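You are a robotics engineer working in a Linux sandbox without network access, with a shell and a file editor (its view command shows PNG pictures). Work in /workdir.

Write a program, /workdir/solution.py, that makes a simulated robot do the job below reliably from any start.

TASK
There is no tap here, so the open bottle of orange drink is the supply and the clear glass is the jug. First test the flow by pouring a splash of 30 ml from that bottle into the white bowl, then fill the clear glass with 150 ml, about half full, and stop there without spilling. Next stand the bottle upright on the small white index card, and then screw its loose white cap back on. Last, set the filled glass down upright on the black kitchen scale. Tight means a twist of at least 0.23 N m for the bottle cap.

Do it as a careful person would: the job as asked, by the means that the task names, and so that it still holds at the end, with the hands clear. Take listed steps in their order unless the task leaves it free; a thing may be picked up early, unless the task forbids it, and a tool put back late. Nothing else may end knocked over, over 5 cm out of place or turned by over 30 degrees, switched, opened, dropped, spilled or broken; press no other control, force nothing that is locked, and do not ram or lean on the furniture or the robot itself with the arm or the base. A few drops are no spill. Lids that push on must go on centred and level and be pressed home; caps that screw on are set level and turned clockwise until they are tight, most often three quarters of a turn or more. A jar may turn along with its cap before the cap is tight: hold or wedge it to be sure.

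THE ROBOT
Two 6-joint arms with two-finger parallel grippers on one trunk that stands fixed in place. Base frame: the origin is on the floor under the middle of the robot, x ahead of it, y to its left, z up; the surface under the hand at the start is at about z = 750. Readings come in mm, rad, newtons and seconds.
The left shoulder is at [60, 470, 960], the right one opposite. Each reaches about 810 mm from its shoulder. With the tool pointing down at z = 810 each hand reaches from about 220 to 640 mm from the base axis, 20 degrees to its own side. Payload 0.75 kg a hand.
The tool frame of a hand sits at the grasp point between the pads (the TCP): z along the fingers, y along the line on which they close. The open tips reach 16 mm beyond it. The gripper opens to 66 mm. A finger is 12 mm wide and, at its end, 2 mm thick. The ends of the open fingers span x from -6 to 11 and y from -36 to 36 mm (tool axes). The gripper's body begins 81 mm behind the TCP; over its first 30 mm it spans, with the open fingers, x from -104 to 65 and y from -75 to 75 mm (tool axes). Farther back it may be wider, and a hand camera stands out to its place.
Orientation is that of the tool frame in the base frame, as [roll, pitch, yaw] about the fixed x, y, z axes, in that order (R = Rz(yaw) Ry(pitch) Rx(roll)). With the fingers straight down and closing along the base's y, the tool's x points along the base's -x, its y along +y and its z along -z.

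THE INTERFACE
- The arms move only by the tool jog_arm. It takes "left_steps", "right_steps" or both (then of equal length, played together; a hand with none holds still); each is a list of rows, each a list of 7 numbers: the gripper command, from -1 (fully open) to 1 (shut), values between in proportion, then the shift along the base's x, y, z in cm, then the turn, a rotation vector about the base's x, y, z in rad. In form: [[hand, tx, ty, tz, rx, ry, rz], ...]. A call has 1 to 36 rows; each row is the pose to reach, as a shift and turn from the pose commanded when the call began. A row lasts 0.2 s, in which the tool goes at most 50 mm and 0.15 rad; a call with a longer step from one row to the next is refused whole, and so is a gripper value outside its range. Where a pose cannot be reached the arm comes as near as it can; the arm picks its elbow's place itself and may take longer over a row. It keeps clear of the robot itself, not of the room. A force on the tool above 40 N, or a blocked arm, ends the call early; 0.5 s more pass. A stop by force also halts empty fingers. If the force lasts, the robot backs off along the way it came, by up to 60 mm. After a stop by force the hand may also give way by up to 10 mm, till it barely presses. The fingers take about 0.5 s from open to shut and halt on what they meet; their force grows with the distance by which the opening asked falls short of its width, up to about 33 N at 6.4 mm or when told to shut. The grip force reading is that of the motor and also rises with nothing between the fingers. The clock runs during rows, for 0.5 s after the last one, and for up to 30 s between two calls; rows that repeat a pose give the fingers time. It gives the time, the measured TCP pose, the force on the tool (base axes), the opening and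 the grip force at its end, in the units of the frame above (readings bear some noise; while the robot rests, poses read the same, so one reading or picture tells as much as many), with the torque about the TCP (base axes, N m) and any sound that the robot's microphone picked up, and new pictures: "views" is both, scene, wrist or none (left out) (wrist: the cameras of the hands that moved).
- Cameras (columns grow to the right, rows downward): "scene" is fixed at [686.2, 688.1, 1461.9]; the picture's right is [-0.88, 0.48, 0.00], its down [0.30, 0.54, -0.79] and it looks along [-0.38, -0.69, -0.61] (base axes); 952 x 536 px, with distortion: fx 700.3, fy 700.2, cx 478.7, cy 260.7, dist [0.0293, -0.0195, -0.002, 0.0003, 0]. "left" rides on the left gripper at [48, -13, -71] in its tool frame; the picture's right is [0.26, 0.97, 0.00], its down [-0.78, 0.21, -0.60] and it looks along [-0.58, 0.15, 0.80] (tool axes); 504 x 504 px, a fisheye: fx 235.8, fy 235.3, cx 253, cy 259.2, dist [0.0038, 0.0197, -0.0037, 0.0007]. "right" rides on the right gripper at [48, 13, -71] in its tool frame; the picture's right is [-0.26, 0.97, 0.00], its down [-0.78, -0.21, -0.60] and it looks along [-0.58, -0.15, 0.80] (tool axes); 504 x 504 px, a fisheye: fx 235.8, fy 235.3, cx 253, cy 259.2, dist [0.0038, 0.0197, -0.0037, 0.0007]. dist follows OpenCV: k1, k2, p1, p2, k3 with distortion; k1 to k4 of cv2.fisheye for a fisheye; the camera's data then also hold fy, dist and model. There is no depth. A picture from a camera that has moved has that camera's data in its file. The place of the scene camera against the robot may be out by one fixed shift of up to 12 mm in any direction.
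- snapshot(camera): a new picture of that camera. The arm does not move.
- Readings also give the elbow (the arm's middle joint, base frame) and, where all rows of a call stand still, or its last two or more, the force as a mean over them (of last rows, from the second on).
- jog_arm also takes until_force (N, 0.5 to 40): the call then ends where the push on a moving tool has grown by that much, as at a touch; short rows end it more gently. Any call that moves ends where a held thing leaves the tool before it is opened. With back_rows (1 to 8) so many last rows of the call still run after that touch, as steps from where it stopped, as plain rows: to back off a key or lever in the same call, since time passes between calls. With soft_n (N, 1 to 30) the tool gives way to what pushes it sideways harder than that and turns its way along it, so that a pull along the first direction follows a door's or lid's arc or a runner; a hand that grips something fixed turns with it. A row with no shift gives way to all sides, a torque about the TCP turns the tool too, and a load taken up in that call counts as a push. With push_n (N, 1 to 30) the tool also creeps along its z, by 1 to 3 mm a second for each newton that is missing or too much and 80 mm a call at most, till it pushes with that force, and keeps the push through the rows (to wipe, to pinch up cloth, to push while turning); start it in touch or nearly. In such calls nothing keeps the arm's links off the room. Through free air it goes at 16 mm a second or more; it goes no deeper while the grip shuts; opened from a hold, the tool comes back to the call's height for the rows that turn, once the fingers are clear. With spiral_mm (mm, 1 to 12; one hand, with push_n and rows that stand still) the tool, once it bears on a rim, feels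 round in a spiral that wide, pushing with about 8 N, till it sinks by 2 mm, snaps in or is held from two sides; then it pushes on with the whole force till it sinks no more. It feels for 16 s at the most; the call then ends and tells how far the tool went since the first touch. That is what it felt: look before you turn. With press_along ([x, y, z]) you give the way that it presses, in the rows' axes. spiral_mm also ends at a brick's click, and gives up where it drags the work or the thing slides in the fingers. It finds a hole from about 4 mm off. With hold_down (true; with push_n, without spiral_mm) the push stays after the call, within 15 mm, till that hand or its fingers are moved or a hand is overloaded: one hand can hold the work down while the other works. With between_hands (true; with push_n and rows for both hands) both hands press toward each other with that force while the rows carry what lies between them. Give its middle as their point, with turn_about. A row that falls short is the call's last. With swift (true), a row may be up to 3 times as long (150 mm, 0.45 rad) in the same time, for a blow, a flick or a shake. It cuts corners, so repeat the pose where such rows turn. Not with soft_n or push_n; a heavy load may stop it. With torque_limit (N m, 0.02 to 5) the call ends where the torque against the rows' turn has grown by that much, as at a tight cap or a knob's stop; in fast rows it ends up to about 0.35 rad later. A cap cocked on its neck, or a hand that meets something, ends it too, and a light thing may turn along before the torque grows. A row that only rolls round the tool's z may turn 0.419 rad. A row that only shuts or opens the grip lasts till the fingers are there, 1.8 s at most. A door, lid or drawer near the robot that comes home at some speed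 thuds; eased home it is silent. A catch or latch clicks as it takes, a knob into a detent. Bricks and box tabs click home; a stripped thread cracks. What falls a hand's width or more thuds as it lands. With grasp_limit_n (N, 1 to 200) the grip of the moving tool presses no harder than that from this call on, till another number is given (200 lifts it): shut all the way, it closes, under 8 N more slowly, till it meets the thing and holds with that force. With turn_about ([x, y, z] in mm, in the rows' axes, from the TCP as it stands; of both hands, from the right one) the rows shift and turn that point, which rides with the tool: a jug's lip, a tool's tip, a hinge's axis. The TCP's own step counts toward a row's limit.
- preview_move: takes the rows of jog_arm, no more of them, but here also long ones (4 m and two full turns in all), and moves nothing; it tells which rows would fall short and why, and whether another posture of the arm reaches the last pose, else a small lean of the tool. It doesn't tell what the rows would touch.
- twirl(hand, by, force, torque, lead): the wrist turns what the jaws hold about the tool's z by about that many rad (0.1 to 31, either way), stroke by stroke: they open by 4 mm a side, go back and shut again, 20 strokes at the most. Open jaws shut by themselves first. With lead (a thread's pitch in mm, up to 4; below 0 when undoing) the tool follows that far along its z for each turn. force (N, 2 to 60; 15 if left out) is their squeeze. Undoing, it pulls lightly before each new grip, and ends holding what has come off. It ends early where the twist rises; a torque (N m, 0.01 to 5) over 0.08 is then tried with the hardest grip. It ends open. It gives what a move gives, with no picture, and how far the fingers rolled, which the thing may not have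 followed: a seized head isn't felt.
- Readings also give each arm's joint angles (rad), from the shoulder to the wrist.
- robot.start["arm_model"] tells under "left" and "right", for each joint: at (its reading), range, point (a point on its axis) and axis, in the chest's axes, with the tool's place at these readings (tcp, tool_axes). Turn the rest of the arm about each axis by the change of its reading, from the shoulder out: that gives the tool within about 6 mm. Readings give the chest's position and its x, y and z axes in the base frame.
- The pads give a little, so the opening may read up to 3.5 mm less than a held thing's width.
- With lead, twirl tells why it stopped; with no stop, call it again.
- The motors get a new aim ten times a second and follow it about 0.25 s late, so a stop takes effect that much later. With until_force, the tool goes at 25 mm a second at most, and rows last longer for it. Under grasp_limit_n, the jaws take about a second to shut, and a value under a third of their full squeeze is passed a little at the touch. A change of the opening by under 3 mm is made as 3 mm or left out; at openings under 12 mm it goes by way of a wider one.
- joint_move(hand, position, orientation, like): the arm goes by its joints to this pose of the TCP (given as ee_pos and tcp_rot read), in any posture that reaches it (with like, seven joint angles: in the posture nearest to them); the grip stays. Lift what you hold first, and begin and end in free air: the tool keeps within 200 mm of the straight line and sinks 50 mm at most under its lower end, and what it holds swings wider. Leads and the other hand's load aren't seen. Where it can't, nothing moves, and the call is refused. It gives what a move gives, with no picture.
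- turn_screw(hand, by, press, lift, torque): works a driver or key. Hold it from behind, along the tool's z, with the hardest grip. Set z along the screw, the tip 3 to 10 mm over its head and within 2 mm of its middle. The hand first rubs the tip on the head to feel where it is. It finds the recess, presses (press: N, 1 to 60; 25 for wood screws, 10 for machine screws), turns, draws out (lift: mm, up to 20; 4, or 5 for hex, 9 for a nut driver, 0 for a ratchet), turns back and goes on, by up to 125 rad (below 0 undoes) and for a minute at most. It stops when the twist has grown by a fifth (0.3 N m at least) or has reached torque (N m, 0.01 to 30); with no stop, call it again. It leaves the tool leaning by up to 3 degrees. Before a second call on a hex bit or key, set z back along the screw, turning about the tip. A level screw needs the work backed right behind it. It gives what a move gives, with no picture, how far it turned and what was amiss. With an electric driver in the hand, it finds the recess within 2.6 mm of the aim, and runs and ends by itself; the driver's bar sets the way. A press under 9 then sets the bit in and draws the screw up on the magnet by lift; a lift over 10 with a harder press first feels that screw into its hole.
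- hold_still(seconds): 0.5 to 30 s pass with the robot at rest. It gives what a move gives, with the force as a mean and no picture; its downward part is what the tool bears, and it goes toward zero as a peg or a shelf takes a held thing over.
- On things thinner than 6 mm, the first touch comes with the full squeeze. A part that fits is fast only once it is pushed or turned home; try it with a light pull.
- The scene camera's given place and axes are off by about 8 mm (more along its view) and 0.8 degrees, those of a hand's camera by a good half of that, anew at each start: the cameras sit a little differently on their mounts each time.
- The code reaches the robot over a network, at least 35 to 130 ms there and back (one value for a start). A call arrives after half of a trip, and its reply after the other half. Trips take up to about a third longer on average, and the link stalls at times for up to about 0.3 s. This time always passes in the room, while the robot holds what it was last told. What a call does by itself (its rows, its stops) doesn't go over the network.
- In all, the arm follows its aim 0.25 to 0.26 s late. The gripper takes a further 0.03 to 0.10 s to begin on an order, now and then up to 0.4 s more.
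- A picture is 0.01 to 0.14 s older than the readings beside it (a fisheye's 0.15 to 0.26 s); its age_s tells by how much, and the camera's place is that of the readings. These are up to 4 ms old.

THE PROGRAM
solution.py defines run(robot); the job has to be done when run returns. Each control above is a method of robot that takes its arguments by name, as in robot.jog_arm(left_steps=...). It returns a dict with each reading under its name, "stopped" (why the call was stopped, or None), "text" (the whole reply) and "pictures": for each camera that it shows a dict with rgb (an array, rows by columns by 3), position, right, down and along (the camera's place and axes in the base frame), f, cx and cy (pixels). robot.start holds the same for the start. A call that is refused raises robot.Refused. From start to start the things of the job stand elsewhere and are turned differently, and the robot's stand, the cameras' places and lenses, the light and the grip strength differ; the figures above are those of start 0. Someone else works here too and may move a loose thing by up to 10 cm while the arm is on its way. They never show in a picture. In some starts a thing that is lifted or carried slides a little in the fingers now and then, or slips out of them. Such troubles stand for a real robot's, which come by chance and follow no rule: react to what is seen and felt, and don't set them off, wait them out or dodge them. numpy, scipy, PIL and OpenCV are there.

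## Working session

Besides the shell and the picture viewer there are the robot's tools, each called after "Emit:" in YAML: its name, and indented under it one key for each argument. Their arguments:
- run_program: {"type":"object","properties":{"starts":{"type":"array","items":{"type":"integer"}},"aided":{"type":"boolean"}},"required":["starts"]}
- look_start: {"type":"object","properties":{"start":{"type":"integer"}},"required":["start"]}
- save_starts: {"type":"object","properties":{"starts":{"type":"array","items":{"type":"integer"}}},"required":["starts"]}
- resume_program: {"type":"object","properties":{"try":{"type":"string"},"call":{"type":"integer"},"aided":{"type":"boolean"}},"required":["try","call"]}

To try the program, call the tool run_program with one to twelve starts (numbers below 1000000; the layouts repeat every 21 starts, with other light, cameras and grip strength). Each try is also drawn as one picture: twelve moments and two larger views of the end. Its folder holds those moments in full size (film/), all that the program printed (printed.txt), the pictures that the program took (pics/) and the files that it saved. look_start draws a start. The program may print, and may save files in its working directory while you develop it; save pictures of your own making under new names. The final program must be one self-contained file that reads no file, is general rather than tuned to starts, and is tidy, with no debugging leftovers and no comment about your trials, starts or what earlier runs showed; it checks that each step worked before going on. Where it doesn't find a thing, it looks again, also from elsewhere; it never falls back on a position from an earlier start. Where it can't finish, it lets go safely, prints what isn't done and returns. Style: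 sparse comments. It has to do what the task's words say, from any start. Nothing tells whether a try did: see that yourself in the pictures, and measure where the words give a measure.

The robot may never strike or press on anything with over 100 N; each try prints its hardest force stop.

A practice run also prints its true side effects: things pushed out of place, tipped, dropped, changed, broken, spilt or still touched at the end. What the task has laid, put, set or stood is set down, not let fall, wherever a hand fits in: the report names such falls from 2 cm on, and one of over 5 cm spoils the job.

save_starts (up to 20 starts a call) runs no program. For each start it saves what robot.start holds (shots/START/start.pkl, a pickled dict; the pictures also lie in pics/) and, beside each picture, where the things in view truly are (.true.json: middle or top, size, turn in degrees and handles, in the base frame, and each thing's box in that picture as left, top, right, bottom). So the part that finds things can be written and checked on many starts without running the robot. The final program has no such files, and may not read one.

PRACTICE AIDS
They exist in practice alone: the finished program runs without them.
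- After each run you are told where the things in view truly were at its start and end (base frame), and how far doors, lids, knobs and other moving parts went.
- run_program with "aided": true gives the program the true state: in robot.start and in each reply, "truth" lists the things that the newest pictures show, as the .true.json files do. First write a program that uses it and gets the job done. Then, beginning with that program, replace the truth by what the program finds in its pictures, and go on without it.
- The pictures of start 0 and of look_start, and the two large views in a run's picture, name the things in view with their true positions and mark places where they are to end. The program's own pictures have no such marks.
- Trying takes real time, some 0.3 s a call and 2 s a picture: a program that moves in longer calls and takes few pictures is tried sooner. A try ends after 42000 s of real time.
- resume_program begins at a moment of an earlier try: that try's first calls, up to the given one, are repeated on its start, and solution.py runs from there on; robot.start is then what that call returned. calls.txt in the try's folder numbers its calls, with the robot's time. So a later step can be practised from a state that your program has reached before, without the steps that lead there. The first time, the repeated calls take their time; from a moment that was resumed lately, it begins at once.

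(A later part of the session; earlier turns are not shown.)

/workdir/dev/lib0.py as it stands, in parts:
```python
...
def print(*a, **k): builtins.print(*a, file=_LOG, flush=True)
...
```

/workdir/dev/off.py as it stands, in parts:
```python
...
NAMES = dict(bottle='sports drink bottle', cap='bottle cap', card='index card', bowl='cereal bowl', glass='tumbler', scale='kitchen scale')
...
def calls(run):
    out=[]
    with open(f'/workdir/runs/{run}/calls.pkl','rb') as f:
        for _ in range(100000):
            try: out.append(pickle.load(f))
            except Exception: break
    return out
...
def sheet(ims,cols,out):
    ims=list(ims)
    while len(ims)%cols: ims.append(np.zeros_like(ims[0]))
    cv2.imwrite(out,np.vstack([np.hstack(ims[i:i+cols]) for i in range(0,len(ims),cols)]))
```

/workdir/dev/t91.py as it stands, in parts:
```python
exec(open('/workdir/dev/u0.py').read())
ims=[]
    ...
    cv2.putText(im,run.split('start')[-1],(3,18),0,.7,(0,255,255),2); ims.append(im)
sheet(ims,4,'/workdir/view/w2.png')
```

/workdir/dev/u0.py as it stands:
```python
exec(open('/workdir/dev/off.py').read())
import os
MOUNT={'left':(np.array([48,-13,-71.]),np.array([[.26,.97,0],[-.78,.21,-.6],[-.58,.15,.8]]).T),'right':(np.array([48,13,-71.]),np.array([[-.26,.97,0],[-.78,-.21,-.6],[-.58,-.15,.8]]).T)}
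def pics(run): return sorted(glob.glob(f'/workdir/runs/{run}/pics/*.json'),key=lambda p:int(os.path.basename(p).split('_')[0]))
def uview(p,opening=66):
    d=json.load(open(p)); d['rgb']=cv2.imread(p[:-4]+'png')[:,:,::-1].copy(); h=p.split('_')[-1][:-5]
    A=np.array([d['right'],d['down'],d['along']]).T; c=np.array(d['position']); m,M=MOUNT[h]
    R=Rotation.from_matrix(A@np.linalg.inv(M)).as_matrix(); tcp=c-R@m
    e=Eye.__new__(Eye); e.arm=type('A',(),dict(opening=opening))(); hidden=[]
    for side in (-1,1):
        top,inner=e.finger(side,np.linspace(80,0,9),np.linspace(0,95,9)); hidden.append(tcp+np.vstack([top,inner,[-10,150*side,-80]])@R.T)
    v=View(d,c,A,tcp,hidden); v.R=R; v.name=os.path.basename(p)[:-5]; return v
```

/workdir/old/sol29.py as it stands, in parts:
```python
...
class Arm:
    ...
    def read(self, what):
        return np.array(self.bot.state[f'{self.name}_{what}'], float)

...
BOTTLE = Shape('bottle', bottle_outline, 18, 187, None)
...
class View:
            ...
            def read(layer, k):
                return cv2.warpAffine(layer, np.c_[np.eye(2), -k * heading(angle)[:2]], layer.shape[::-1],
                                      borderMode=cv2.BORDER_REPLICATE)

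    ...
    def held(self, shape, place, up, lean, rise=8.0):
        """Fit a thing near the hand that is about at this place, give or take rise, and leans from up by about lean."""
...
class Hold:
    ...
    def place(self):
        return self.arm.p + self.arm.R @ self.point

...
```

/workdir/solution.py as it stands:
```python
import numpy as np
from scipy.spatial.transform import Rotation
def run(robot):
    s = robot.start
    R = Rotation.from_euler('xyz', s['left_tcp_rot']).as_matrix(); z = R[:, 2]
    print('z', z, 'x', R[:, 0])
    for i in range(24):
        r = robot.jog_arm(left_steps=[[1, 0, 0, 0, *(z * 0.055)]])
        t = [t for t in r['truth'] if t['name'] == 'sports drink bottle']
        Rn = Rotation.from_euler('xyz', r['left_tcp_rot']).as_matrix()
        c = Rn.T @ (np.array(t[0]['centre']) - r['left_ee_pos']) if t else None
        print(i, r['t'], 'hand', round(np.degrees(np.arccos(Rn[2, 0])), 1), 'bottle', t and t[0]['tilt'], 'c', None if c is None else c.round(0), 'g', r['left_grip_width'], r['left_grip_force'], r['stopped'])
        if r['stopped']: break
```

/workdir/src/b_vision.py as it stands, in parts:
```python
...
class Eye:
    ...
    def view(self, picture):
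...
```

Emit:
resume_program:
  try: "029_start109"
  call: 33
  aided: true

```text
start 109: the program ran to its end; ended at 75 s after 21 calls; force stops 0; side effects: none; picture: runs/031_start109/film.png
truly, at the start (base frame, mm): sports drink bottle middle [561.0, -68.0, 852.0], turned 3.0 degrees; cereal bowl middle [474.0, 212.0, 784.0], turned -2.0 degrees; tumbler middle [552.0, 79.0, 796.0], turned -87.0 degrees; index card middle [545.0, -216.0, 751.0], turned 93.0 degrees; kitchen scale middle [365.0, 20.0, 759.0], turned -90.0 degrees; bottle cap middle [430.0, -140.0, 757.0], turned -90.0 degrees; kitchen scale tare button middle [279.0, -35.0, 769.0], slid to -0.0 (shut 0.0, open 2.0)
truly, at the end (base frame, mm): sports drink bottle middle [476.0, 382.0, 852.0], turned 0.0 degrees; cereal bowl middle [474.0, 212.0, 784.0], turned -2.0 degrees; tumbler middle [552.0, 79.0, 796.0], turned -87.0 degrees; index card middle [545.0, -216.0, 751.0], turned 93.0 degrees; kitchen scale middle [365.0, 20.0, 759.0], turned -90.0 degrees; shaker lid middle [677.0, 235.0, 831.0], turned -52.0 degrees; pepper dial middle [676.0, 236.0, 830.0], turned to 90.0 degrees (shut 0.0, open 90.0); paracord offcut middle [571.0, -456.0, 752.0]; shaker lid middle [706.0, 198.0, 831.0], turned -70.0 degrees; salt dial middle [707.0, 198.0, 830.0], turned to 0.0 degrees (shut 0.0, open 90.0); pepper shaker middle [677.0, 235.0, 791.0], turned -52.0 degrees; paracord middle [630.0, 153.0, 753.0]; paracord offcut middle [566.0, 526.0, 752.0]; salt shaker middle [706.0, 198.0, 791.0], turned -70.0 degrees; paracord middle [653.0, -315.0, 753.0]
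truly, parts that move: kitchen scale tare button slides from 0 (shut) to 2 (open) mm: -0 at the start, -0 to -0 on the way, -0 at the end; pepper dial turns from 0 (shut) to 90 (open) degrees: 90 at the start, 90 to 90 on the way, 90 at the end; salt dial turns from 0 (shut) to 90 (open) degrees: 0 at the start, 0 to 0 on the way, 0 at the end
z [ 0.98258386 -0.15038646 -0.10914613] x [ 0.10640909 -0.02615289  0.99397844]
0 58.8 hand 7.1 bottle 3 c [-97.  -9.  12.] g 35.0 21.1 None
1 59.6 hand 9.1 bottle 3 c [-98.  -9.  12.] g 35.0 21.8 None
2 60.3 hand 11.3 bottle 5 c [-99.  -9.  12.] g 35.0 21.6 None
3 61.1 hand 14.0 bottle 8 c [-101.   -8.   11.] g 35.0 22.0 None
4 61.9 hand 16.9 bottle 11 c [-100.   -7.   11.] g 35.0 21.7 None
5 62.6 hand 19.3 bottle 14 c [-101.   -7.   11.] g 35.0 21.9 None
6 63.4 hand 22.8 bottle 17 c [-103.   -6.   12.] g 35.0 21.8 None
7 64.1 hand 25.5 bottle 20 c [-104.   -6.   12.] g 35.0 21.9 None
8 64.9 hand 27.9 bottle 22 c [-104.   -4.   13.] g 35.0 21.4 None
9 65.7 hand 31.3 bottle 25 c [-104.   -4.   14.] g 35.0 21.2 None
10 66.4 hand 34.3 bottle 28 c [-105.   -3.   15.] g 35.0 21.3 None
11 67.2 hand 37.0 bottle 31 c [-105.   -2.   15.] g 35.0 21.5 None
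12 68.0 hand 40.4 bottle 34 c [-106.   -1.   15.] g 34.8 20.7 None
13 68.7 hand 43.3 bottle 37 c [-106.   -0.   17.] g 35.0 21.4 None
14 69.6 hand 46.1 bottle 39 c [-107.    1.   18.] g 35.0 21.4 None
15 70.3 hand 49.3 bottle 41 c [-107.    4.   20.] g 35.1 22.1 None
16 71.2 hand 52.5 bottle 38 c [-108.   14.   22.] g 35.0 22.4 None
17 72.0 hand 55.6 bottle 39 c [-108.   19.   24.] g 35.1 22.4 None
18 72.7 hand 58.5 bottle 42 c [-108.   20.   24.] g 35.1 22.4 None
19 73.5 hand 61.8 bottle 44 c [-108.   22.   26.] g 35.1 21.9 None
20 74.9 hand 66.8 bottle 0 c [-179.  162.   64.] g 0.0 17.2 stopped in row 1 (left hand): the held thing left the tool; the commanded pose is now the measured one
```

```bash
cd /workdir; sed -i "s/        if r\['stopped'\]: break/        if r['stopped']: break\n        if i % 2 == 0: robot.snapshot(camera='left')/" solution.py; cat >> dev/u0.py <<'EOF'
def load(p):
    d=json.load(open(p)); d['rgb']=cv2.imread(p[:-4]+'png')[:,:,::-1].copy(); return d
def ueye(run,h):
    """an Eye in the tool frame, calibrated as the program would"""
    e=Eye.__new__(Eye); e.arm=type('A',(),dict(opening=66,p=np.zeros(3),R=np.eye(3)))(); m,M=MOUNT[h]; M=Rotation.from_matrix(M).as_matrix()
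    P=[p for p in pics(run) if h in p]; e.place,e.axes=m,M; e.given=m,M; e.backlit=[load(P[0])['rgb']]
    for p in P[1:4]: e.view(load(p))
    return e
EOF
```

```text
(no output)
```

Emit:
resume_program:
  try: "029_start109"
  call: 33
  aided: true

```text
start 109: the program ran to its end; ended at 75 s after 30 calls; force stops 0; side effects: orange drink tipped; spilled 163 ml or g; something was spilt; picture: runs/032_start109/film.png
truly, at the start (base frame, mm): sports drink bottle middle [561.0, -68.0, 852.0], turned 3.0 degrees; cereal bowl middle [474.0, 212.0, 784.0], turned -2.0 degrees; tumbler middle [552.0, 79.0, 796.0], turned -87.0 degrees; index card middle [545.0, -216.0, 751.0], turned 93.0 degrees; kitchen scale middle [365.0, 20.0, 759.0], turned -90.0 degrees; bottle cap middle [430.0, -140.0, 757.0], turned -90.0 degrees; kitchen scale tare button middle [279.0, -35.0, 769.0], slid to -0.0 (shut 0.0, open 2.0)
truly, at the end (base frame, mm): sports drink bottle middle [640.0, 415.0, 787.0], turned -86.0 degrees; cereal bowl middle [474.0, 212.0, 784.0], turned -2.0 degrees; tumbler middle [552.0, 79.0, 796.0], turned -87.0 degrees; index card middle [545.0, -216.0, 751.0], turned 93.0 degrees; kitchen scale middle [365.0, 20.0, 759.0], turned -90.0 degrees; shaker lid middle [677.0, 235.0, 831.0], turned -52.0 degrees; pepper dial middle [676.0, 236.0, 830.0], turned to 90.0 degrees (shut 0.0, open 90.0); paracord offcut middle [571.0, -456.0, 752.0]; shaker lid middle [706.0, 198.0, 831.0], turned -70.0 degrees; salt dial middle [707.0, 198.0, 830.0], turned to 0.0 degrees (shut 0.0, open 90.0); pepper shaker middle [677.0, 235.0, 791.0], turned -52.0 degrees; paracord middle [630.0, 153.0, 753.0]; paracord offcut middle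 [566.0, 527.0, 752.0]; salt shaker middle [706.0, 198.0, 791.0], turned -70.0 degrees; paracord middle [653.0, -315.0, 753.0]
truly, parts that move: kitchen scale tare button slides from 0 (shut) to 2 (open) mm: -0 at the start, -0 to -0 on the way, -0 at the end; pepper dial turns from 0 (shut) to 90 (open) degrees: 90 at the start, 90 to 90 on the way, 90 at the end; salt dial turns from 0 (shut) to 90 (open) degrees: 0 at the start, 0 to 0 on the way, 0 at the end
z [ 0.98258386 -0.15038646 -0.10914613] x [ 0.10640909 -0.02615289  0.99397844]
0 58.8 hand 7.1 bottle 3 c [-97.  -9.  12.] g 35.0 21.1 None
1 59.6 hand 9.2 bottle 3 c [-99.  -9.  12.] g 35.0 21.4 None
2 60.4 hand 11.0 bottle 5 c [-99.  -9.  12.] g 35.0 21.6 None
3 61.2 hand 14.1 bottle 8 c [-100.   -7.   12.] g 35.0 21.8 None
4 62.1 hand 16.9 bottle 11 c [-101.   -8.   11.] g 35.0 21.7 None
5 62.9 hand 19.3 bottle 14 c [-102.   -6.   11.] g 35.0 21.6 None
6 63.7 hand 22.2 bottle 17 c [-103.   -6.   11.] g 35.0 21.5 None
7 64.5 hand 25.1 bottle 19 c [-104.   -5.   11.] g 35.0 21.8 None
8 65.4 hand 28.3 bottle 22 c [-104.   -5.   13.] g 35.0 21.6 None
9 66.2 hand 30.9 bottle 25 c [-105.   -4.   14.] g 35.0 21.6 None
10 67.0 hand 34.4 bottle 28 c [-105.   -3.   15.] g 35.0 21.1 None
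11 67.8 hand 37.3 bottle 31 c [-106.   -2.   15.] g 34.8 21.7 None
12 68.6 hand 40.0 bottle 33 c [-106.   -1.   15.] g 34.8 21.6 None
13 69.4 hand 43.4 bottle 37 c [-107.   -0.   17.] g 35.0 21.5 None
14 70.2 hand 46.2 bottle 39 c [-107.    1.   19.] g 35.0 21.9 None
15 71.0 hand 49.2 bottle 41 c [-107.    4.   20.] g 35.1 22.1 None
16 71.8 hand 52.6 bottle 42 c [-107.    8.   22.] g 35.3 22.7 None
17 72.7 hand 55.4 bottle 41 c [-108.   15.   23.] g 35.0 21.8 None
18 73.4 hand 58.2 bottle 43 c [-108.   18.   25.] g 35.0 21.7 None
19 75.0 hand 63.6 bottle 86 c [-259.  155.  224.] g 0.0 15.4 stopped in row 1 (left hand): the held thing left the tool; the commanded pose is now the measured one
```

```bash
cd /workdir; cp old/sol29.py solution.py; cat > dev/t92.py <<'EOF'
exec(open('/workdir/dev/u0.py').read())
e=ueye('029_start109','left'); print(e.place); e.arm.opening=35
ims=[]
P=[p for p in pics('029_start109') if 'left' in p]
names=['025_','038_','039_']
L=[p for p in P if os.path.basename(p)[:4] in names]+[p for p in pics('032_start109') if 'left' in p]+[p for p in P if 73<=int(os.path.basename(p)[:3])<=92]
pt,ax=np.array([-4,0,7.]),np.array([1,0,0.])
for p in L:
    v=e.view(load(p)); s=v.held(BOTTLE,np.array([-4,0,7.]),np.array([1,0,0.]),0.08)
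    print(p[14:],round(s.score,2),s.place.round(1),np.degrees(s.up).round(1))
    im=v.lens['rgb'][:,:,::-1].copy(); cv2.putText(im,p.split('/')[-3][:3]+' '+os.path.basename(p)[:3],(3,18),0,.7,(0,255,255),2); ims.append(im[60:420,90:450].copy()); cv2.putText(ims[-1],p.split('/')[-3][:3]+' '+os.path.basename(p)[:3],(3,18),0,.7,(0,255,255),2)
sheet(ims,5,'/workdir/view/w2.png')
EOF
python3 dev/t92.py
```

```text
[ 50.9  -10.31 -74.03]
029_start109/pics/025_left.json 0.76 [-4.1  0.7  7. ] [57.1  0.6 -4.2]
029_start109/pics/038_left.json 0.74 [-3.8  0.4  6.6] [57.1  0.9 -5.2]
029_start109/pics/039_left.json 0.75 [-4.2  0.8  7.3] [57.   0.9 -5.3]
032_start109/pics/044_left.json 0.65 [-4.1  0.7  7. ] [57.   0.6 -5.5]
032_start109/pics/048_left.json 0.66 [-3.4  0.6  6.6] [57.   1.1 -6.1]
032_start109/pics/051_left.json 0.72 [-4.1  0.5  7. ] [56.9  0.8 -6.3]
032_start109/pics/054_left.json 0.67 [-3.9  0.7  7. ] [56.9  1.6 -6.2]
032_start109/pics/058_left.json 0.67 [-0.9 -0.6  2.6] [57.1  3.5 -3.7]
032_start109/pics/061_left.json 0.65 [-2.6 -0.   4.8] [57.   2.5 -5. ]
032_start109/pics/064_left.json 0.67 [-0.5 -0.5  1.7] [56.9  5.2 -4.7]
032_start109/pics/067_left.json 0.61 [ 0.4 -0.8  0.6] [56.8  5.2 -5.4]
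032_start109/pics/071_left.json 0.59 [-1.1 -0.5  1.8] [56.8  2.3 -7. ]
032_start109/pics/074_left.json 0.51 [-2.1 -0.2 -0.6] [56.7 -1.3 -7.9]
029_start109/pics/073_left.json 0.3 [-20.2   4.    8.9] [57.3 -1.1  0.2]
029_start109/pics/077_left.json 0.38 [-9.6 -2.9 14.9] [56.9 -7.   0.2]
029_start109/pics/079_left.json 0.75 [-0.5 -1.5  9.6] [57.2  0.6 -2.2]
029_start109/pics/083_left.json 0.73 [-1.8  0.1 10.8] [57.2  0.3 -2.4]
029_start109/pics/091_left.json 0.4 [-5.6  2.6 17. ] [57.  -5.9  0.7]
```

View /workdir/view/w2.png

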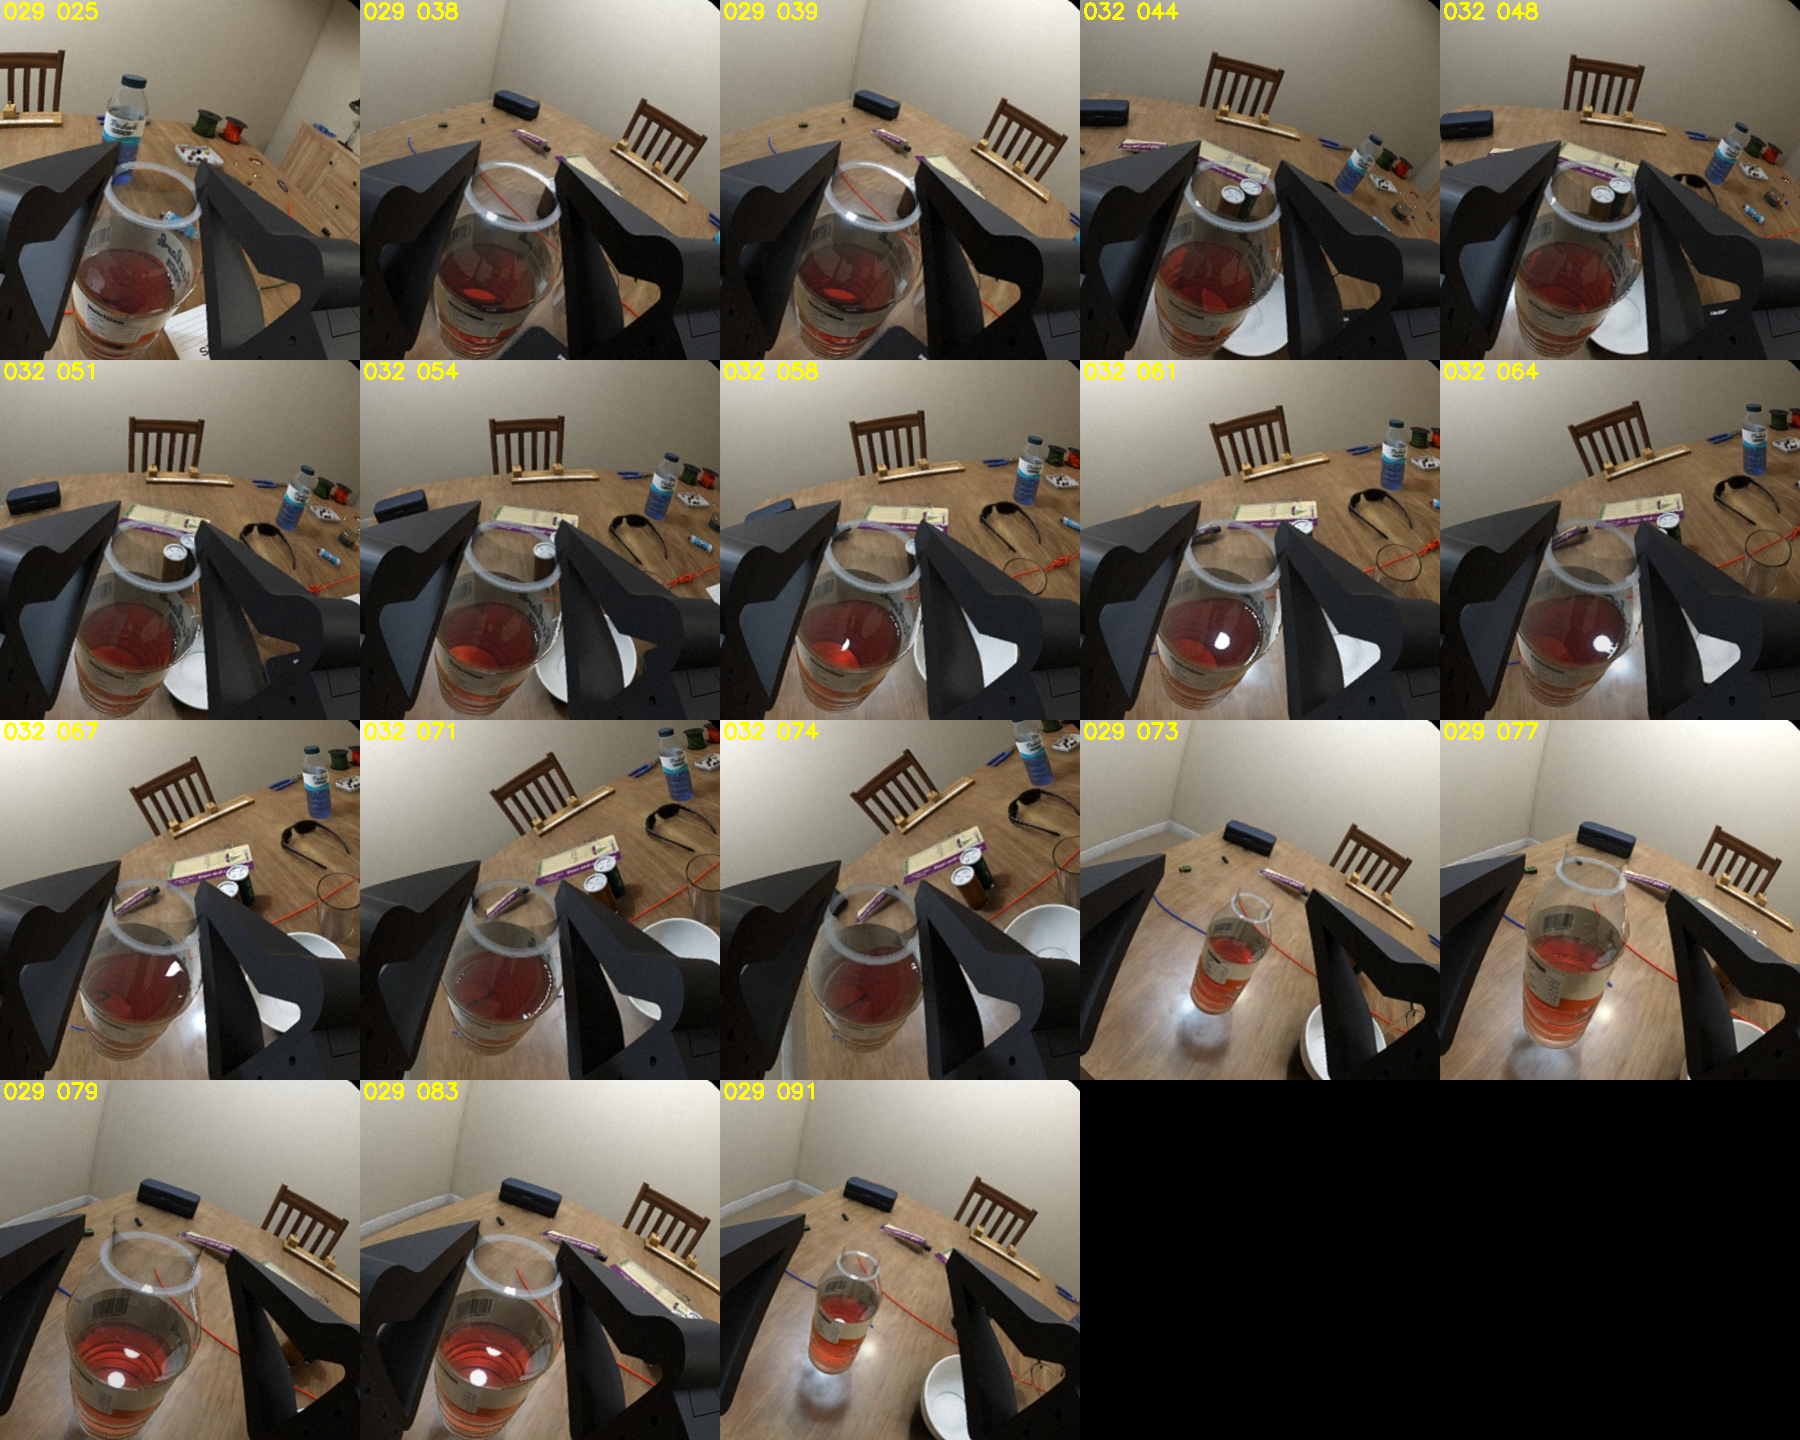

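```bash
cd /workdir; grep -h -E "^VAR|^CRIT" runs/02[5-8]_*/log.txt | cut -c1-200; grep -c . runs/027_start64/log.txt; grep -E "held|TROUBLE|set_opening|STOP" runs/027_start64/log.txt | head -30 | cut -c1-170
```

```text
CRIT 5 0.06 point [-3.5  0.2  4. ] tilt 58 foot 13.84 g 35.1 N 13 18:20/35.1/0 17:16/35.1/0 16:17/35.1/0 15:16/35.1/0 14:17/35.1/0 13:13/36.6/-7
CRIT 1 0.06 point [-7.1  0.1  1.3] tilt 61 foot 23.5 g 32.2 N 18 23:20/32.6/-2 22:21/32.6/-2 21:20/32.6/-2 20:21/32.6/-2 19:20/32.6/-2 18:18/34.0/-11
CRIT 9 0.06 point [-4.5 -0.3  8.3] tilt 60 foot 24.26 g 34.8 N 17 22:20/34.8/-1 21:20/34.8/-1 20:20/34.8/-1 19:20/34.8/-1 18:20/34.8/-1 17:19/35.5/-4
CRIT 5 0.4 point [-4.2 -0.5  4.7] tilt 59 foot 20.04 g 34.8 N 24 27:29/34.8/0 24:20/35.5/-9
CRIT 12 0.06 point [-2.1  0.1 13.8] tilt 60 foot 21.26 g 35.5 N 17 22:20/35.5/0 21:19/35.5/0 20:20/35.5/0 19:20/35.5/0 18:20/35.5/0 17:17/37.0/-10
CRIT -4 0.06 point [-8.7 -0.1 -4.3] tilt 56 foot 9.53 g 31.4 N 17 22:20/31.4/0 21:20/31.4/0 20:20/31.4/0 19:20/31.4/0 18:20/31.4/0 17:17/32.6/-6
CRIT -12 0.06 point [-12.2  -0.5 -11.8] tilt 56 foot 11.53 g 30.0 N 17 22:20/30.0/0 21:20/30.0/0 20:20/30.0/0 19:20/30.0/0 18:20/30.0/0 17:17/31.1/-6
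CRIT -22 0.06 point [-14.7  -0.3 -22.6] tilt 59 foot 20.04 g 27.8 N 17 22:20/27.8/0 21:20/28.1/0 20:20/28.1/0 19:20/28.1/0 18:20/27.8/0 17:19/28.9/-4
CRIT 9 0.06 point [-3.1 -0.   7.4] tilt 59 foot 20.04 g 34.8 N 17 22:24/34.8/0 21:24/34.8/0 20:24/34.8/0 19:24/34.8/0 18:24/34.8/0 17:16/36.8/-9
CRIT 5 0.4 point [-2.9  0.2  3.6] tilt 54 foot 6.33 g 35.2 N 17 21:22/35.2/0 20:22/35.2/0 19:22/35.2/0 18:22/35.2/0 17:15/35.6/-4
CRIT 12 0.06 point [-3.4 -0.4 13.9] tilt 59 foot 19.04 g 35.0 N 17 22:24/35.0/0 21:24/35.0/0 20:24/35.0/0 19:23/35.0/0 18:24/35.0/0 17:14/36.8/-9
CRIT 1 0.06 point [-7.8  0.   0.3] tilt 58 foot 14.84 g 32.2 N 17 22:24/32.2/0 21:24/32.2/0 20:24/32.2/0 19:24/32.2/0 18:24/32.2/0 17:14/33.6/-7
CRIT 5 0.06 point [-4.6 -0.2  3.6] tilt 57 foot 10.67 g 33.8 N 17 22:24/33.8/0 21:24/33.8/0 20:24/33.8/0 19:24/33.8/0 18:24/33.8/0 17:15/35.2/-6
CRIT -4 0.06 point [-9.4 -0.2 -4.2] tilt 52 foot 0.23 g 32.0 N 8 13:12/32.8/-2 12:12/32.8/-2 11:13/32.8/-2 10:10/32.8/-2 9:9/32.8/-2 8:9/32.8/-2
CRIT -12 0.06 point [-11.1   0.  -12.4] tilt 58 foot 15.84 g 29.8 N 17 22:23/29.8/0 21:23/29.8/0 20:22/29.8/0 19:22/29.8/0 18:23/29.8/0 17:15/31.6/-9
CRIT -22 0.06 point [-14.5  -0.3 -23.3] tilt 58 foot 17.84 g 27.6 N 17 22:24/27.6/0 21:24/27.6/0 20:25/27.6/0 19:24/27.6/0 18:24/27.6/0 17:15/29.6/-9
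CRIT 9 0.06 point [-4.1 -0.3  8.7] tilt 57 foot 15.67 g 34.7 N 17 22:20/35.0/-1 21:20/35.0/-1 20:20/35.0/-1 19:20/35.0/-1 18:21/35.0/-1 17:18/35.6/-4
CRIT 12 0.06 point [-2.1 -0.6 13.2] tilt 59 foot 21.04 g 35.2 N 17 22:20/35.2/-1 21:20/35.2/-1 20:20/35.2/-1 19:20/35.2/-1 18:20/35.2/-1 17:18/37.3/-10
CRIT 5 0.4 point [-2.4  0.5  2.4] tilt 58 foot 17.84 g 34.5 N 23 27:30/34.5/0 24:30/34.5/0 23:19/35.4/-9
CRIT 1 0.06 point [-6.2 -1.  -0.8] tilt 59 foot 23.04 g 32.2 N 23 27:27/32.2/0 24:27/32.2/0 23:19/34.0/-11
CRIT 5 0.06 point [-3.6 -0.5  3.7] tilt 59 foot 21.04 g 33.6 N 18 23:21/34.3/-2 22:21/34.3/-2 21:21/34.3/-2 20:22/34.3/-2 19:22/34.3/-2 18:19/35.4/-9
CRIT -4 0.06 point [-8.8 -0.1 -2.6] tilt 59 foot 20.04 g 32.0 N 23 27:28/32.0/0 24:28/32.0/0 23:20/33.1/-10
CRIT -12 0.06 point [-11.3  -0.1 -13.1] tilt 58 foot 15.84 g 29.9 N 23 30:32/29.9/0 27:32/29.9/0 24:32/29.9/0 23:21/31.5/-8
CRIT -22 0.06 point [-14.6  -0.2 -22.7] tilt 58 foot 17.84 g 27.8 N 23 30:32/27.8/0 27:32/27.8/0 24:32/27.8/0 23:22/29.4/-9
CRIT -4 0.06 point [-8.  -0.2 -4.7] tilt 58 foot 17.84 g 31.2 N 17 22:20/31.6/-2 21:20/31.6/-2 20:20/31.6/-2 19:20/31.6/-2 18:21/31.6/-2 17:17/32.8/-9
CRIT 5 0.06 point [-3.5  0.2  5. ] tilt 59 foot 19.04 g 34.8 N 14 19:20/34.8/-1 18:20/34.8/-1 17:17/34.8/-1 16:17/34.8/-1 15:17/34.8/-1 14:15/36.8/-9
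CRIT 12 0.06 point [-4.1 -0.6 11.8] tilt 59 foot 20.04 g 34.8 N 13 18:20/34.8/-1 17:17/34.8/-1 16:17/34.8/-1 15:17/34.8/-1 14:17/34.8/-1 13:13/36.8/-9
CRIT 5 0.4 point [-1.8  0.3  3.5] tilt 59 foot 21.04 g 34.6 N 24 33:33/34.6/0 30:33/34.6/0 27:33/34.6/0 24:22/35.2/-4
CRIT 1 0.06 point [-7.1 -0.9  1.7] tilt 59 foot 19.04 g 32.4 N 17 22:20/32.4/0 21:20/32.4/0 20:20/32.4/0 19:20/32.4/0 18:20/32.4/0 17:17/34.2/-9
CRIT 9 0.06 point [-4.3 -0.7 10.2] tilt 59 foot 20.04 g 34.8 N 15 20:20/34.8/0 19:20/34.8/0 18:20/34.8/0 17:18/35.4/-2 16:18/35.4/-2 15:17/37.0/-9
CRIT -12 0.06 point [-11.5  -0.3 -13.8] tilt 59 foot 20.04 g 29.6 N 18 23:21/29.8/-2 22:22/29.8/-2 21:21/29.8/-2 20:21/29.8/-2 19:21/29.8/-2 18:17/31.4/-9
CRIT -22 0.06 point [-14.7  -0.1 -21.9] tilt 59 foot 21.04 g 27.8 N 17 22:20/27.8/0 21:20/27.8/0 20:20/27.8/0 19:20/27.8/0 18:20/27.8/0 17:19/29.8/-10
CRIT 5 0.06 point [-4.  -0.2  4.6] tilt 59 foot 20.04 g 34.6 N 17 22:23/34.6/0 21:23/34.6/0 20:23/34.6/0 19:23/34.6/0 18:23/34.6/0 17:13/36.0/-9
CRIT 5 0.4 point [-4.4 -0.1  5. ] tilt 51 foot -3.78 g 34.6 N 8 13:14/35.0/0 12:11/35.0/0 11:11/35.0/0 10:12/35.0/0 9:9/35.0/0 8:10/35.0/0
CRIT 12 0.06 point [-2.3 -0.9 13. ] tilt 0 foot 0.0 g 0.0 N 8 13:18/0.0/0 12:17/0.0/0 11:18/0.0/0 10:17/0.0/0 9:17/0.0/0 8:17/0.0/0
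CRIT 9 0.06 point [-3.6 -0.3  8.5] tilt 0 foot 0.0 g 0.0 N 8 13:18/0.0/0 12:18/0.0/0 11:18/0.0/0 10:18/0.0/0 9:18/0.0/0 8:18/0.0/0
CRIT -4 0.06 point [-8.6 -0.4 -4.1] tilt 59 foot 21.04 g 31.5 N 20 22:23/31.5/0 21:23/31.5/0 20:23/32.9/-10
CRIT 1 0.06 point [-6.4 -0.4  0.7] tilt 59 foot 18.04 g 32.5 N 17 22:23/32.5/0 21:23/32.5/0 20:23/32.5/0 19:23/32.5/0 18:24/32.5/0 17:14/34.3/-9
CRIT -12 0.06 point [-10.1  -0.1 -12.8] tilt 50 foot -3.76 g 31.8 N 8 13:14/31.8/-1 12:12/31.8/-1 11:12/31.8/-1 10:12/31.8/-1 9:10/31.8/-1 8:9/31.8/-1
CRIT -22 0.06 point [-14.6  -0.5 -21. ] tilt 56 foot 11.53 g 28.3 N 17 22:23/28.3/0 21:23/28.3/0 20:23/28.3/0 19:23/28.3/0 18:23/28.3/0 17:14/30.1/-7
CRIT 12 0.06 point [-2.7 -0.9 11. ] tilt 58 foot 19.84 g 35.6 N 16 21:22/35.6/0 20:22/35.6/0 19:23/35.6/0 18:22/35.6/0 17:22/35.6/0 16:14/37.5/-9
CRIT 5 0.06 point [-5.4 -0.2  4.5] tilt 55 foot 12.42 g 34.1 N 16 21:21/34.1/0 20:22/34.1/0 19:22/34.1/0 18:21/34.1/0 17:21/34.1/0 16:13/35.6/-7
CRIT -4 0.06 point [-8.4 -0.5 -4.5] tilt 48 foot -4.63 g 32.9 N 8 13:13/32.9/0 12:13/32.9/0 11:11/32.9/0 10:11/32.9/0 9:9/33.2/0 8:8/33.2/0
CRIT 1 0.06 point [-6.6 -0.3  1.3] tilt 58 foot 17.84 g 32.5 N 16 21:21/32.5/0 20:22/32.5/0 19:22/32.5/0 18:22/32.5/0 17:21/32.5/0 16:13/34.4/-9
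CRIT 5 0.4 point [-6.  -0.2  3.9] tilt 50 foot -4.76 g 34.1 N 8 13:14/34.4/1 12:13/34.4/1 11:11/34.1/1 10:11/34.1/1 9:10/34.1/1 8:9/34.1/1
CRIT 9 0.06 point [-4.2 -1.   8.9] tilt 57 foot 15.67 g 35.3 N 16 20:20/35.3/0 19:20/35.3/0 18:20/35.3/0 17:20/35.3/0 16:12/36.6/-8
CRIT -12 0.06 point [-10.8   0.3 -16.5] tilt 55 foot 8.42 g 30.1 N 16 21:22/29.8/0 20:22/29.8/0 19:22/29.8/0 18:22/29.8/0 17:22/29.8/0 16:13/31.3/-5
CRIT -22 0.06 point [-12.8   0.  -24.4] tilt 55 foot 11.42 g 28.5 N 16 21:22/28.2/0 20:22/28.2/0 19:22/28.2/0 18:22/28.2/0 17:22/28.5/0 16:13/29.8/-7
VAR 9 0.06 point [-3.1  0.5  7.2] w 34.8 34.8 g 32.4 tilt 61 21:20,+0.0,0 20:20,+0.0,-1 19:20,+0.0,0 18:20,+0.0,-1 17:18,+0.7,1 16:18,+0.7,1 15:18,+1.1,3
VAR 4 0.06 point [-3.3  0.3  4.7] w 36.3 34.8 g 31.6 tilt 61 21:20,+0.0,0 20:21,+0.0,0 19:20,+0.0,0 18:20,+0.0,0 17:18,+0.3,2 16:19,+0.3,2 15:16,+1.8,10
VAR 8 0.35 point [-3.2 -0.1  7.8] w 34.8 34.8 g 33.2 tilt 61 23:20,+0.0,-1 22:21,+0.0,-1 21:20,+0.0,-1 20:20,+0.0,-1 19:20,+0.0,-1 18:21,+0.0,-1 17:19,+0.7,3
VAR -3 0.06 point [-8.   0.7 -2.3] w 37.4 31.8 g 33.6 tilt 62 24:20,+0.0,0 23:20,+0.0,0 22:20,+0.0,0 21:20,+0.0,0 20:20,+0.0,0 19:20,+0.0,0 18:17,+2.2,14
VAR 6 0.6 point [-2.6 -0.5  6.4] w 35.5 35.1 g 31.5 tilt 60 23:20,+0.0,1 22:20,+0.0,0 21:20,+0.0,0 20:20,+0.0,0 19:19,+0.0,0 18:20,+0.0,0 17:19,+0.8,5
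VAR -11 0.06 point [ -9.5   0.  -11.3] w 38.5 30.3 g 33.0 tilt 61 24:20,+0.0,0 23:19,+0.0,0 22:21,+0.0,2 21:20,+0.0,2 20:21,+0.0,2 19:21,+0.0,2 18:17,+1.9,12
94
set_opening[0]  35.4 l [502.1 -84.2 938.6] F [0, -2, 4] Tz -0.06 g 37.4 bottle[504,-92,852]y81t0
  held take_bottle bottle 0.77 at [-0.9  0.7  9.8] axis [57.2  0.6 -4. ]
  held take_bottle bottle 0.73 at [-5.5  1.3 11. ] axis [57.1  0.1 -4.3]
  held hoist_bottle bottle 0.82 at [-10.3   1.1  10.4] axis [57.1  0.3 -4.8]
TROUBLE Slid hoist_bottle the bottle has slid
  held put_back bottle 0.81 at [-10.3   0.9  10.3] axis [57.1  0.1 -5. ]
set_opening[45]  65.3 l [501.8 -85.9 946.5] F [-1, 0, 1] Tz -0.09 g 44.5 bottle[503,-94,852]y79t0
set_opening[66]  66.9 l [501.8 -85.7 945.8] F [-1, 2, -1] Tz 0.06 g 65.5 bottle[503,-94,852]y79t0
set_opening[0]  80.8 l [501.8 -87.6 936.7] F [-9, 13, 5] Tz -0.03 g 37.9 bottle[503,-95,852]y79t0
  held take_bottle bottle 0.75 at [-0.2  0.6  8. ] axis [57.2  0.9 -3.6]
  held take_bottle bottle 0.72 at [-4.9  1.4  9.7] axis [57.1 -0.4 -4.1]
STOP 86.4 hoist_bottle stopped in row 8 (left hand): the force on the tool passed its limit at 40 N (the readings are from after the 
  held hoist_bottle bottle 0.76 at [-11.3   1.    9. ] axis [56.7  0.5 -8.5]
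TROUBLE Slid hoist_bottle the bottle has slid
  held put_back bottle 0.78 at [-13.2   1.3  10.7] axis [56.7  0.3 -8.1]
set_opening[45]  113.4 l [500.3 -89.8 948.8] F [-1, 0, 1] Tz -0.09 g 44.5 bottle[500,-96,852]y81t0
set_opening[66]  115.0 l [500.3 -89.6 948.1] F [-1, -1, 0] Tz 0.03 g 65.5 bottle[500,-96,852]y81t0
set_opening[0]  128.7 l [497.8 -88.  938.9] F [-8, 17, 4] Tz 0.07 g 35.4 bottle[500,-96,852]y81t0
  held take_bottle bottle 0.76 at [-3.2  0.5  9.4] axis [57.   0.3 -5.5]
  held take_bottle bottle 0.79 at [-5.1  0.8 10.2] axis [57.1 -0.3 -4.9]
  held hoist_bottle bottle 0.81 at [-14.3   0.8   9.6] axis [57.  -0.1 -5.9]
TROUBLE Slid hoist_bottle the bottle has slid
  held put_back bottle 0.82 at [-14.5   0.8   9.9] axis [57.  -0.1 -6.2]
set_opening[45]  159.6 l [497.1 -87.6 951.4] F [-1, 1, 1] Tz -0.07 g 44.5 bottle[499,-93,852]y82t0
set_opening[66]  161.1 l [497.2 -87.3 950.8] F [-2, 3, 0] Tz 0.05 g 65.5 bottle[499,-93,852]y82t0
set_opening[0]  174.9 l [498.2 -86.3 937. ] F [-9, 14, 4] Tz -0.03 g 37.0 bottle[500,-94,852]y82t0
  held take_bottle bottle 0.74 at [-1.7  0.3  8.8] axis [57.1 -0.6 -4.2]
  held take_bottle bottle 0.78 at [-5.   0.8  8.8] axis [57.1 -0.1 -4.4]
STOP 181.7 hoist_bottle stopped in row 13 (left hand): the force on the tool passed its limit at 40 N (the readings are from after the
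  held hoist_bottle bottle 0.81 at [-8.6  1.6  9.8] axis [56.9  0.1 -7. ]
```

```bash
cd /workdir; sed -n 55,100p runs/027_start64/log.txt | cut -c1-190; python3 - <<'EOF'
exec(open('/workdir/dev/off.py').read())
C=calls('027_start64')
for i,e in enumerate(C[-45:]):
    t=e['truth'].get(NAMES['bottle'])
    print(len(C)-45+i,e['t'],e['control'],e['tag'],e['left_grip_width'],e['left_grip_force'],round(e['left_joint angles'][6],2),t['centre'],t['tilt'],(e['stopped'] or '')[:60])
EOF
```

```text
  held take_bottle bottle 0.74 at [-1.7  0.3  8.8] axis [57.1 -0.6 -4.2]
pick_up[42]  178.3 l [ 508.3 -103.5  993.3] F [-3, 4, -12] Tz 0.08 g 34.6 bottle[510,-110,904]y83t0
  held take_bottle bottle 0.78 at [-5.   0.8  8.8] axis [57.1 -0.1 -4.4]
STOP 181.7 hoist_bottle stopped in row 13 (left hand): the force on the tool passed its limit at 40 N (the readings are from after the
stretch[]  194.2 l [ 293.5   67.4 1064.1] F [1, -18, -10] Tz 0.01 g 34.6 bottle[295,61,973]y129t3
hoist[1060]  194.2 l [ 293.5   67.4 1064.1] F [1, -18, -10] Tz 0.01 g 34.6 bottle[295,61,973]y129t3
  held hoist_bottle bottle 0.81 at [-8.6  1.6  9.8] axis [56.9  0.1 -7. ]
  held pour bottle 0.79 at [-7.7  0.9  8.4] axis [56.8 -0.2 -7.3]
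  find pour bowl 0.64 [386.6 312.7 818.9] up [-0.1 -0.2] d 19.94
  find pour bowl 0.66 [385.7 312.5 818.7] up [-0.1 -0.1] d 0.92
STOP 208.8 pour stopped in row 4 (left hand): the held thing left the tool; the commanded pose is now the measured one
TROUBLE Lost pour the left hand lost what it held
set_opening[66]  212.2 l [364.4 329.6 955.6] F [0, 1, -1] Tz -0.03 g 65.8 bottle[364,392,851]y114t31
  find survey bottle 0.61 [527.4 -96.1 954.8] up [-2.2  1.4] d 88.91
  find survey bottle 0.61 [557.9  81.6 933.3] up [-2.8  2.3] d 273.79
  find survey bottle 0.53 [576.9 211.5 934.7] up [1.1 1.1] d 197.15
  find survey bottle 0.51 [599.5 224.3 928.1] up [2.7 3.6] d 256.41
  find survey bottle 0.55 [543.2 -54.3 933.2] up [-0.4 -3.2] d 306.01
  find survey bottle 0.62 [368.7 379.9 921.6] up [ 0.3 -1.9] d 61.34
TROUBLE Trouble survey the bottle was not found
        ~~~~~^^^^^^^
  File "solution.py", line 1726, in steps
    WATCH[:] = watch; step(); log('DID', name, j.bot.state['t'], told(*NAMES))
                      ~~~~^^
  File "solution.py", line 1638, in g
    try: return f(self, *a, **k)
                ~^^^^^^^^^^^^^^^
  File "solution.py", line 1218, in pour
    self.carry(self.left, self.take_bottle, self.pour_all)
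    ~~~~~~~~~~^^^^^^^^^^^^^^^^^^^^^^^^^^^^^^^^^^^^^^^^^^^^
  File "solution.py", line 1089, in carry
    self.survey([self.hold.shape], [arm, self.left if arm is self.right else self.right])
    ~~~~~~~~~~~^^^^^^^^^^^^^^^^^^^^^^^^^^^^^^^^^^^^^^^^^^^^^^^^^^^^^^^^^^^^^^^^^^^^^^^^^^
  File "solution.py", line 1638, in g
    try: return f(self, *a, **k)
                ~^^^^^^^^^^^^^^^
  File "solution.py", line 996, in survey
    raise Trouble(f'the {shape.name} was not found')
<run_path>.Trouble: the bottle was not found

real minutes 6.95
118 170.4 snapshot take_bottle 65.5 0.1 -0.84 [499.0, -93.0, 852.0] 0 
119 172.0 jog_arm take_bottle 65.5 0.0 -0.94 [499.0, -93.0, 852.0] 0 
120 172.0 snapshot take_bottle 65.5 0.0 -0.94 [499.0, -93.0, 852.0] 0 
121 173.4 jog_arm take_bottle 65.5 0.2 -0.95 [499.0, -93.0, 852.0] 0 
122 174.9 jog_arm take_bottle 37.0 27.2 -0.95 [500.0, -94.0, 852.0] 0 
123 174.9 snapshot take_bottle 37.0 27.2 -0.95 [500.0, -94.0, 852.0] 0 
124 178.3 jog_arm take_bottle 34.6 26.7 -1.2 [510.0, -110.0, 904.0] 0 
125 178.3 snapshot take_bottle 34.6 26.7 -1.2 [510.0, -110.0, 904.0] 0 
126 181.7 jog_arm hoist_bottle 34.6 27.0 -1.3 [339.0, -87.0, 908.0] 3 stopped in row 13 (left hand): the force on the tool passed 
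127 182.4 joint_move hoist_bottle 34.6 27.1 -1.3 [338.0, -87.0, 906.0] 3 
128 184.0 jog_arm hoist_bottle 34.6 26.5 -1.34 [338.0, -83.0, 907.0] 2 
129 186.0 jog_arm hoist_bottle 34.6 27.1 -1.31 [303.0, -17.0, 911.0] 4 
130 187.5 jog_arm hoist_bottle 34.6 26.8 -1.36 [300.0, -15.0, 943.0] 5 
131 189.7 jog_arm hoist_bottle 34.6 27.2 -1.72 [289.0, 49.0, 1125.0] 7 
132 193.3 jog_arm hoist_bottle 34.6 26.6 -1.19 [294.0, 62.0, 965.0] 3 
133 194.2 jog_arm hoist_bottle 34.6 26.9 -1.19 [295.0, 61.0, 973.0] 3 
134 194.2 snapshot hoist_bottle 34.6 26.9 -1.19 [295.0, 61.0, 973.0] 3 
135 194.2 snapshot pour 34.6 26.9 -1.19 [295.0, 61.0, 973.0] 3 
136 198.2 jog_arm pour 34.6 27.2 -1.07 [356.0, 347.0, 995.0] 2 
137 199.2 jog_arm pour 34.6 26.9 -1.06 [358.0, 347.0, 987.0] 1 
138 203.9 jog_arm pour 34.5 25.1 -1.54 [356.0, 425.0, 918.0] 47 
139 204.9 jog_arm pour 34.6 26.9 -1.54 [354.0, 428.0, 917.0] 48 
140 204.9 snapshot pour 34.6 26.9 -1.54 [354.0, 428.0, 917.0] 48 
141 206.5 jog_arm pour 34.6 26.9 -1.53 [347.0, 415.0, 903.0] 50 
142 206.5 snapshot pour 34.6 26.9 -1.53 [347.0, 415.0, 903.0] 50 
143 208.8 jog_arm pour 0.0 20.8 -1.52 [364.0, 392.0, 851.0] 31 stopped in row 4 (left hand): the held thing left the tool; 
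144 209.5 joint_move pour 0.0 20.4 -1.52 [364.0, 392.0, 851.0] 31 
145 210.5 jog_arm pour 0.0 20.7 -1.52 [364.0, 392.0, 851.0] 31 
146 212.2 jog_arm pour 65.8 0.0 -1.52 [364.0, 392.0, 851.0] 31 
147 213.0 joint_move pour 65.8 0.0 -1.54 [364.0, 392.0, 851.0] 31 
148 214.4 jog_arm pour 65.8 0.0 -1.79 [364.0, 392.0, 851.0] 31 
149 217.2 jog_arm survey 65.8 0.1 -1.79 [364.0, 392.0, 851.0] 31 
150 217.2 snapshot survey 65.8 0.1 -1.79 [364.0, 392.0, 851.0] 31 
151 221.1 jog_arm survey 65.8 0.0 -1.79 [364.0, 392.0, 851.0] 31 
152 221.1 snapshot survey 65.8 0.0 -1.79 [364.0, 392.0, 851.0] 31 
153 224.9 jog_arm survey 65.8 0.0 -2.03 [364.0, 392.0, 851.0] 31 
154 232.5 jog_arm survey 65.8 0.0 -0.62 [364.0, 392.0, 851.0] 31 
155 232.5 snapshot survey 65.8 0.0 -0.62 [364.0, 392.0, 851.0] 31 
156 236.3 jog_arm survey 65.8 0.1 -0.44 [364.0, 392.0, 851.0] 31 
157 236.3 snapshot survey 65.8 0.1 -0.44 [364.0, 392.0, 851.0] 31 
158 239.9 jog_arm survey 65.8 0.1 -0.71 [364.0, 392.0, 851.0] 31 
159 239.9 snapshot survey 65.8 0.1 -0.71 [364.0, 392.0, 851.0] 31 
160 244.3 jog_arm survey 65.8 0.0 -0.44 [364.0, 392.0, 851.0] 31 
161 244.3 snapshot survey 65.8 0.0 -0.44 [364.0, 392.0, 851.0] 31 
162 249.8 jog_arm survey 65.8 0.0 -0.44 [364.0, 392.0, 851.0] 31 
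```

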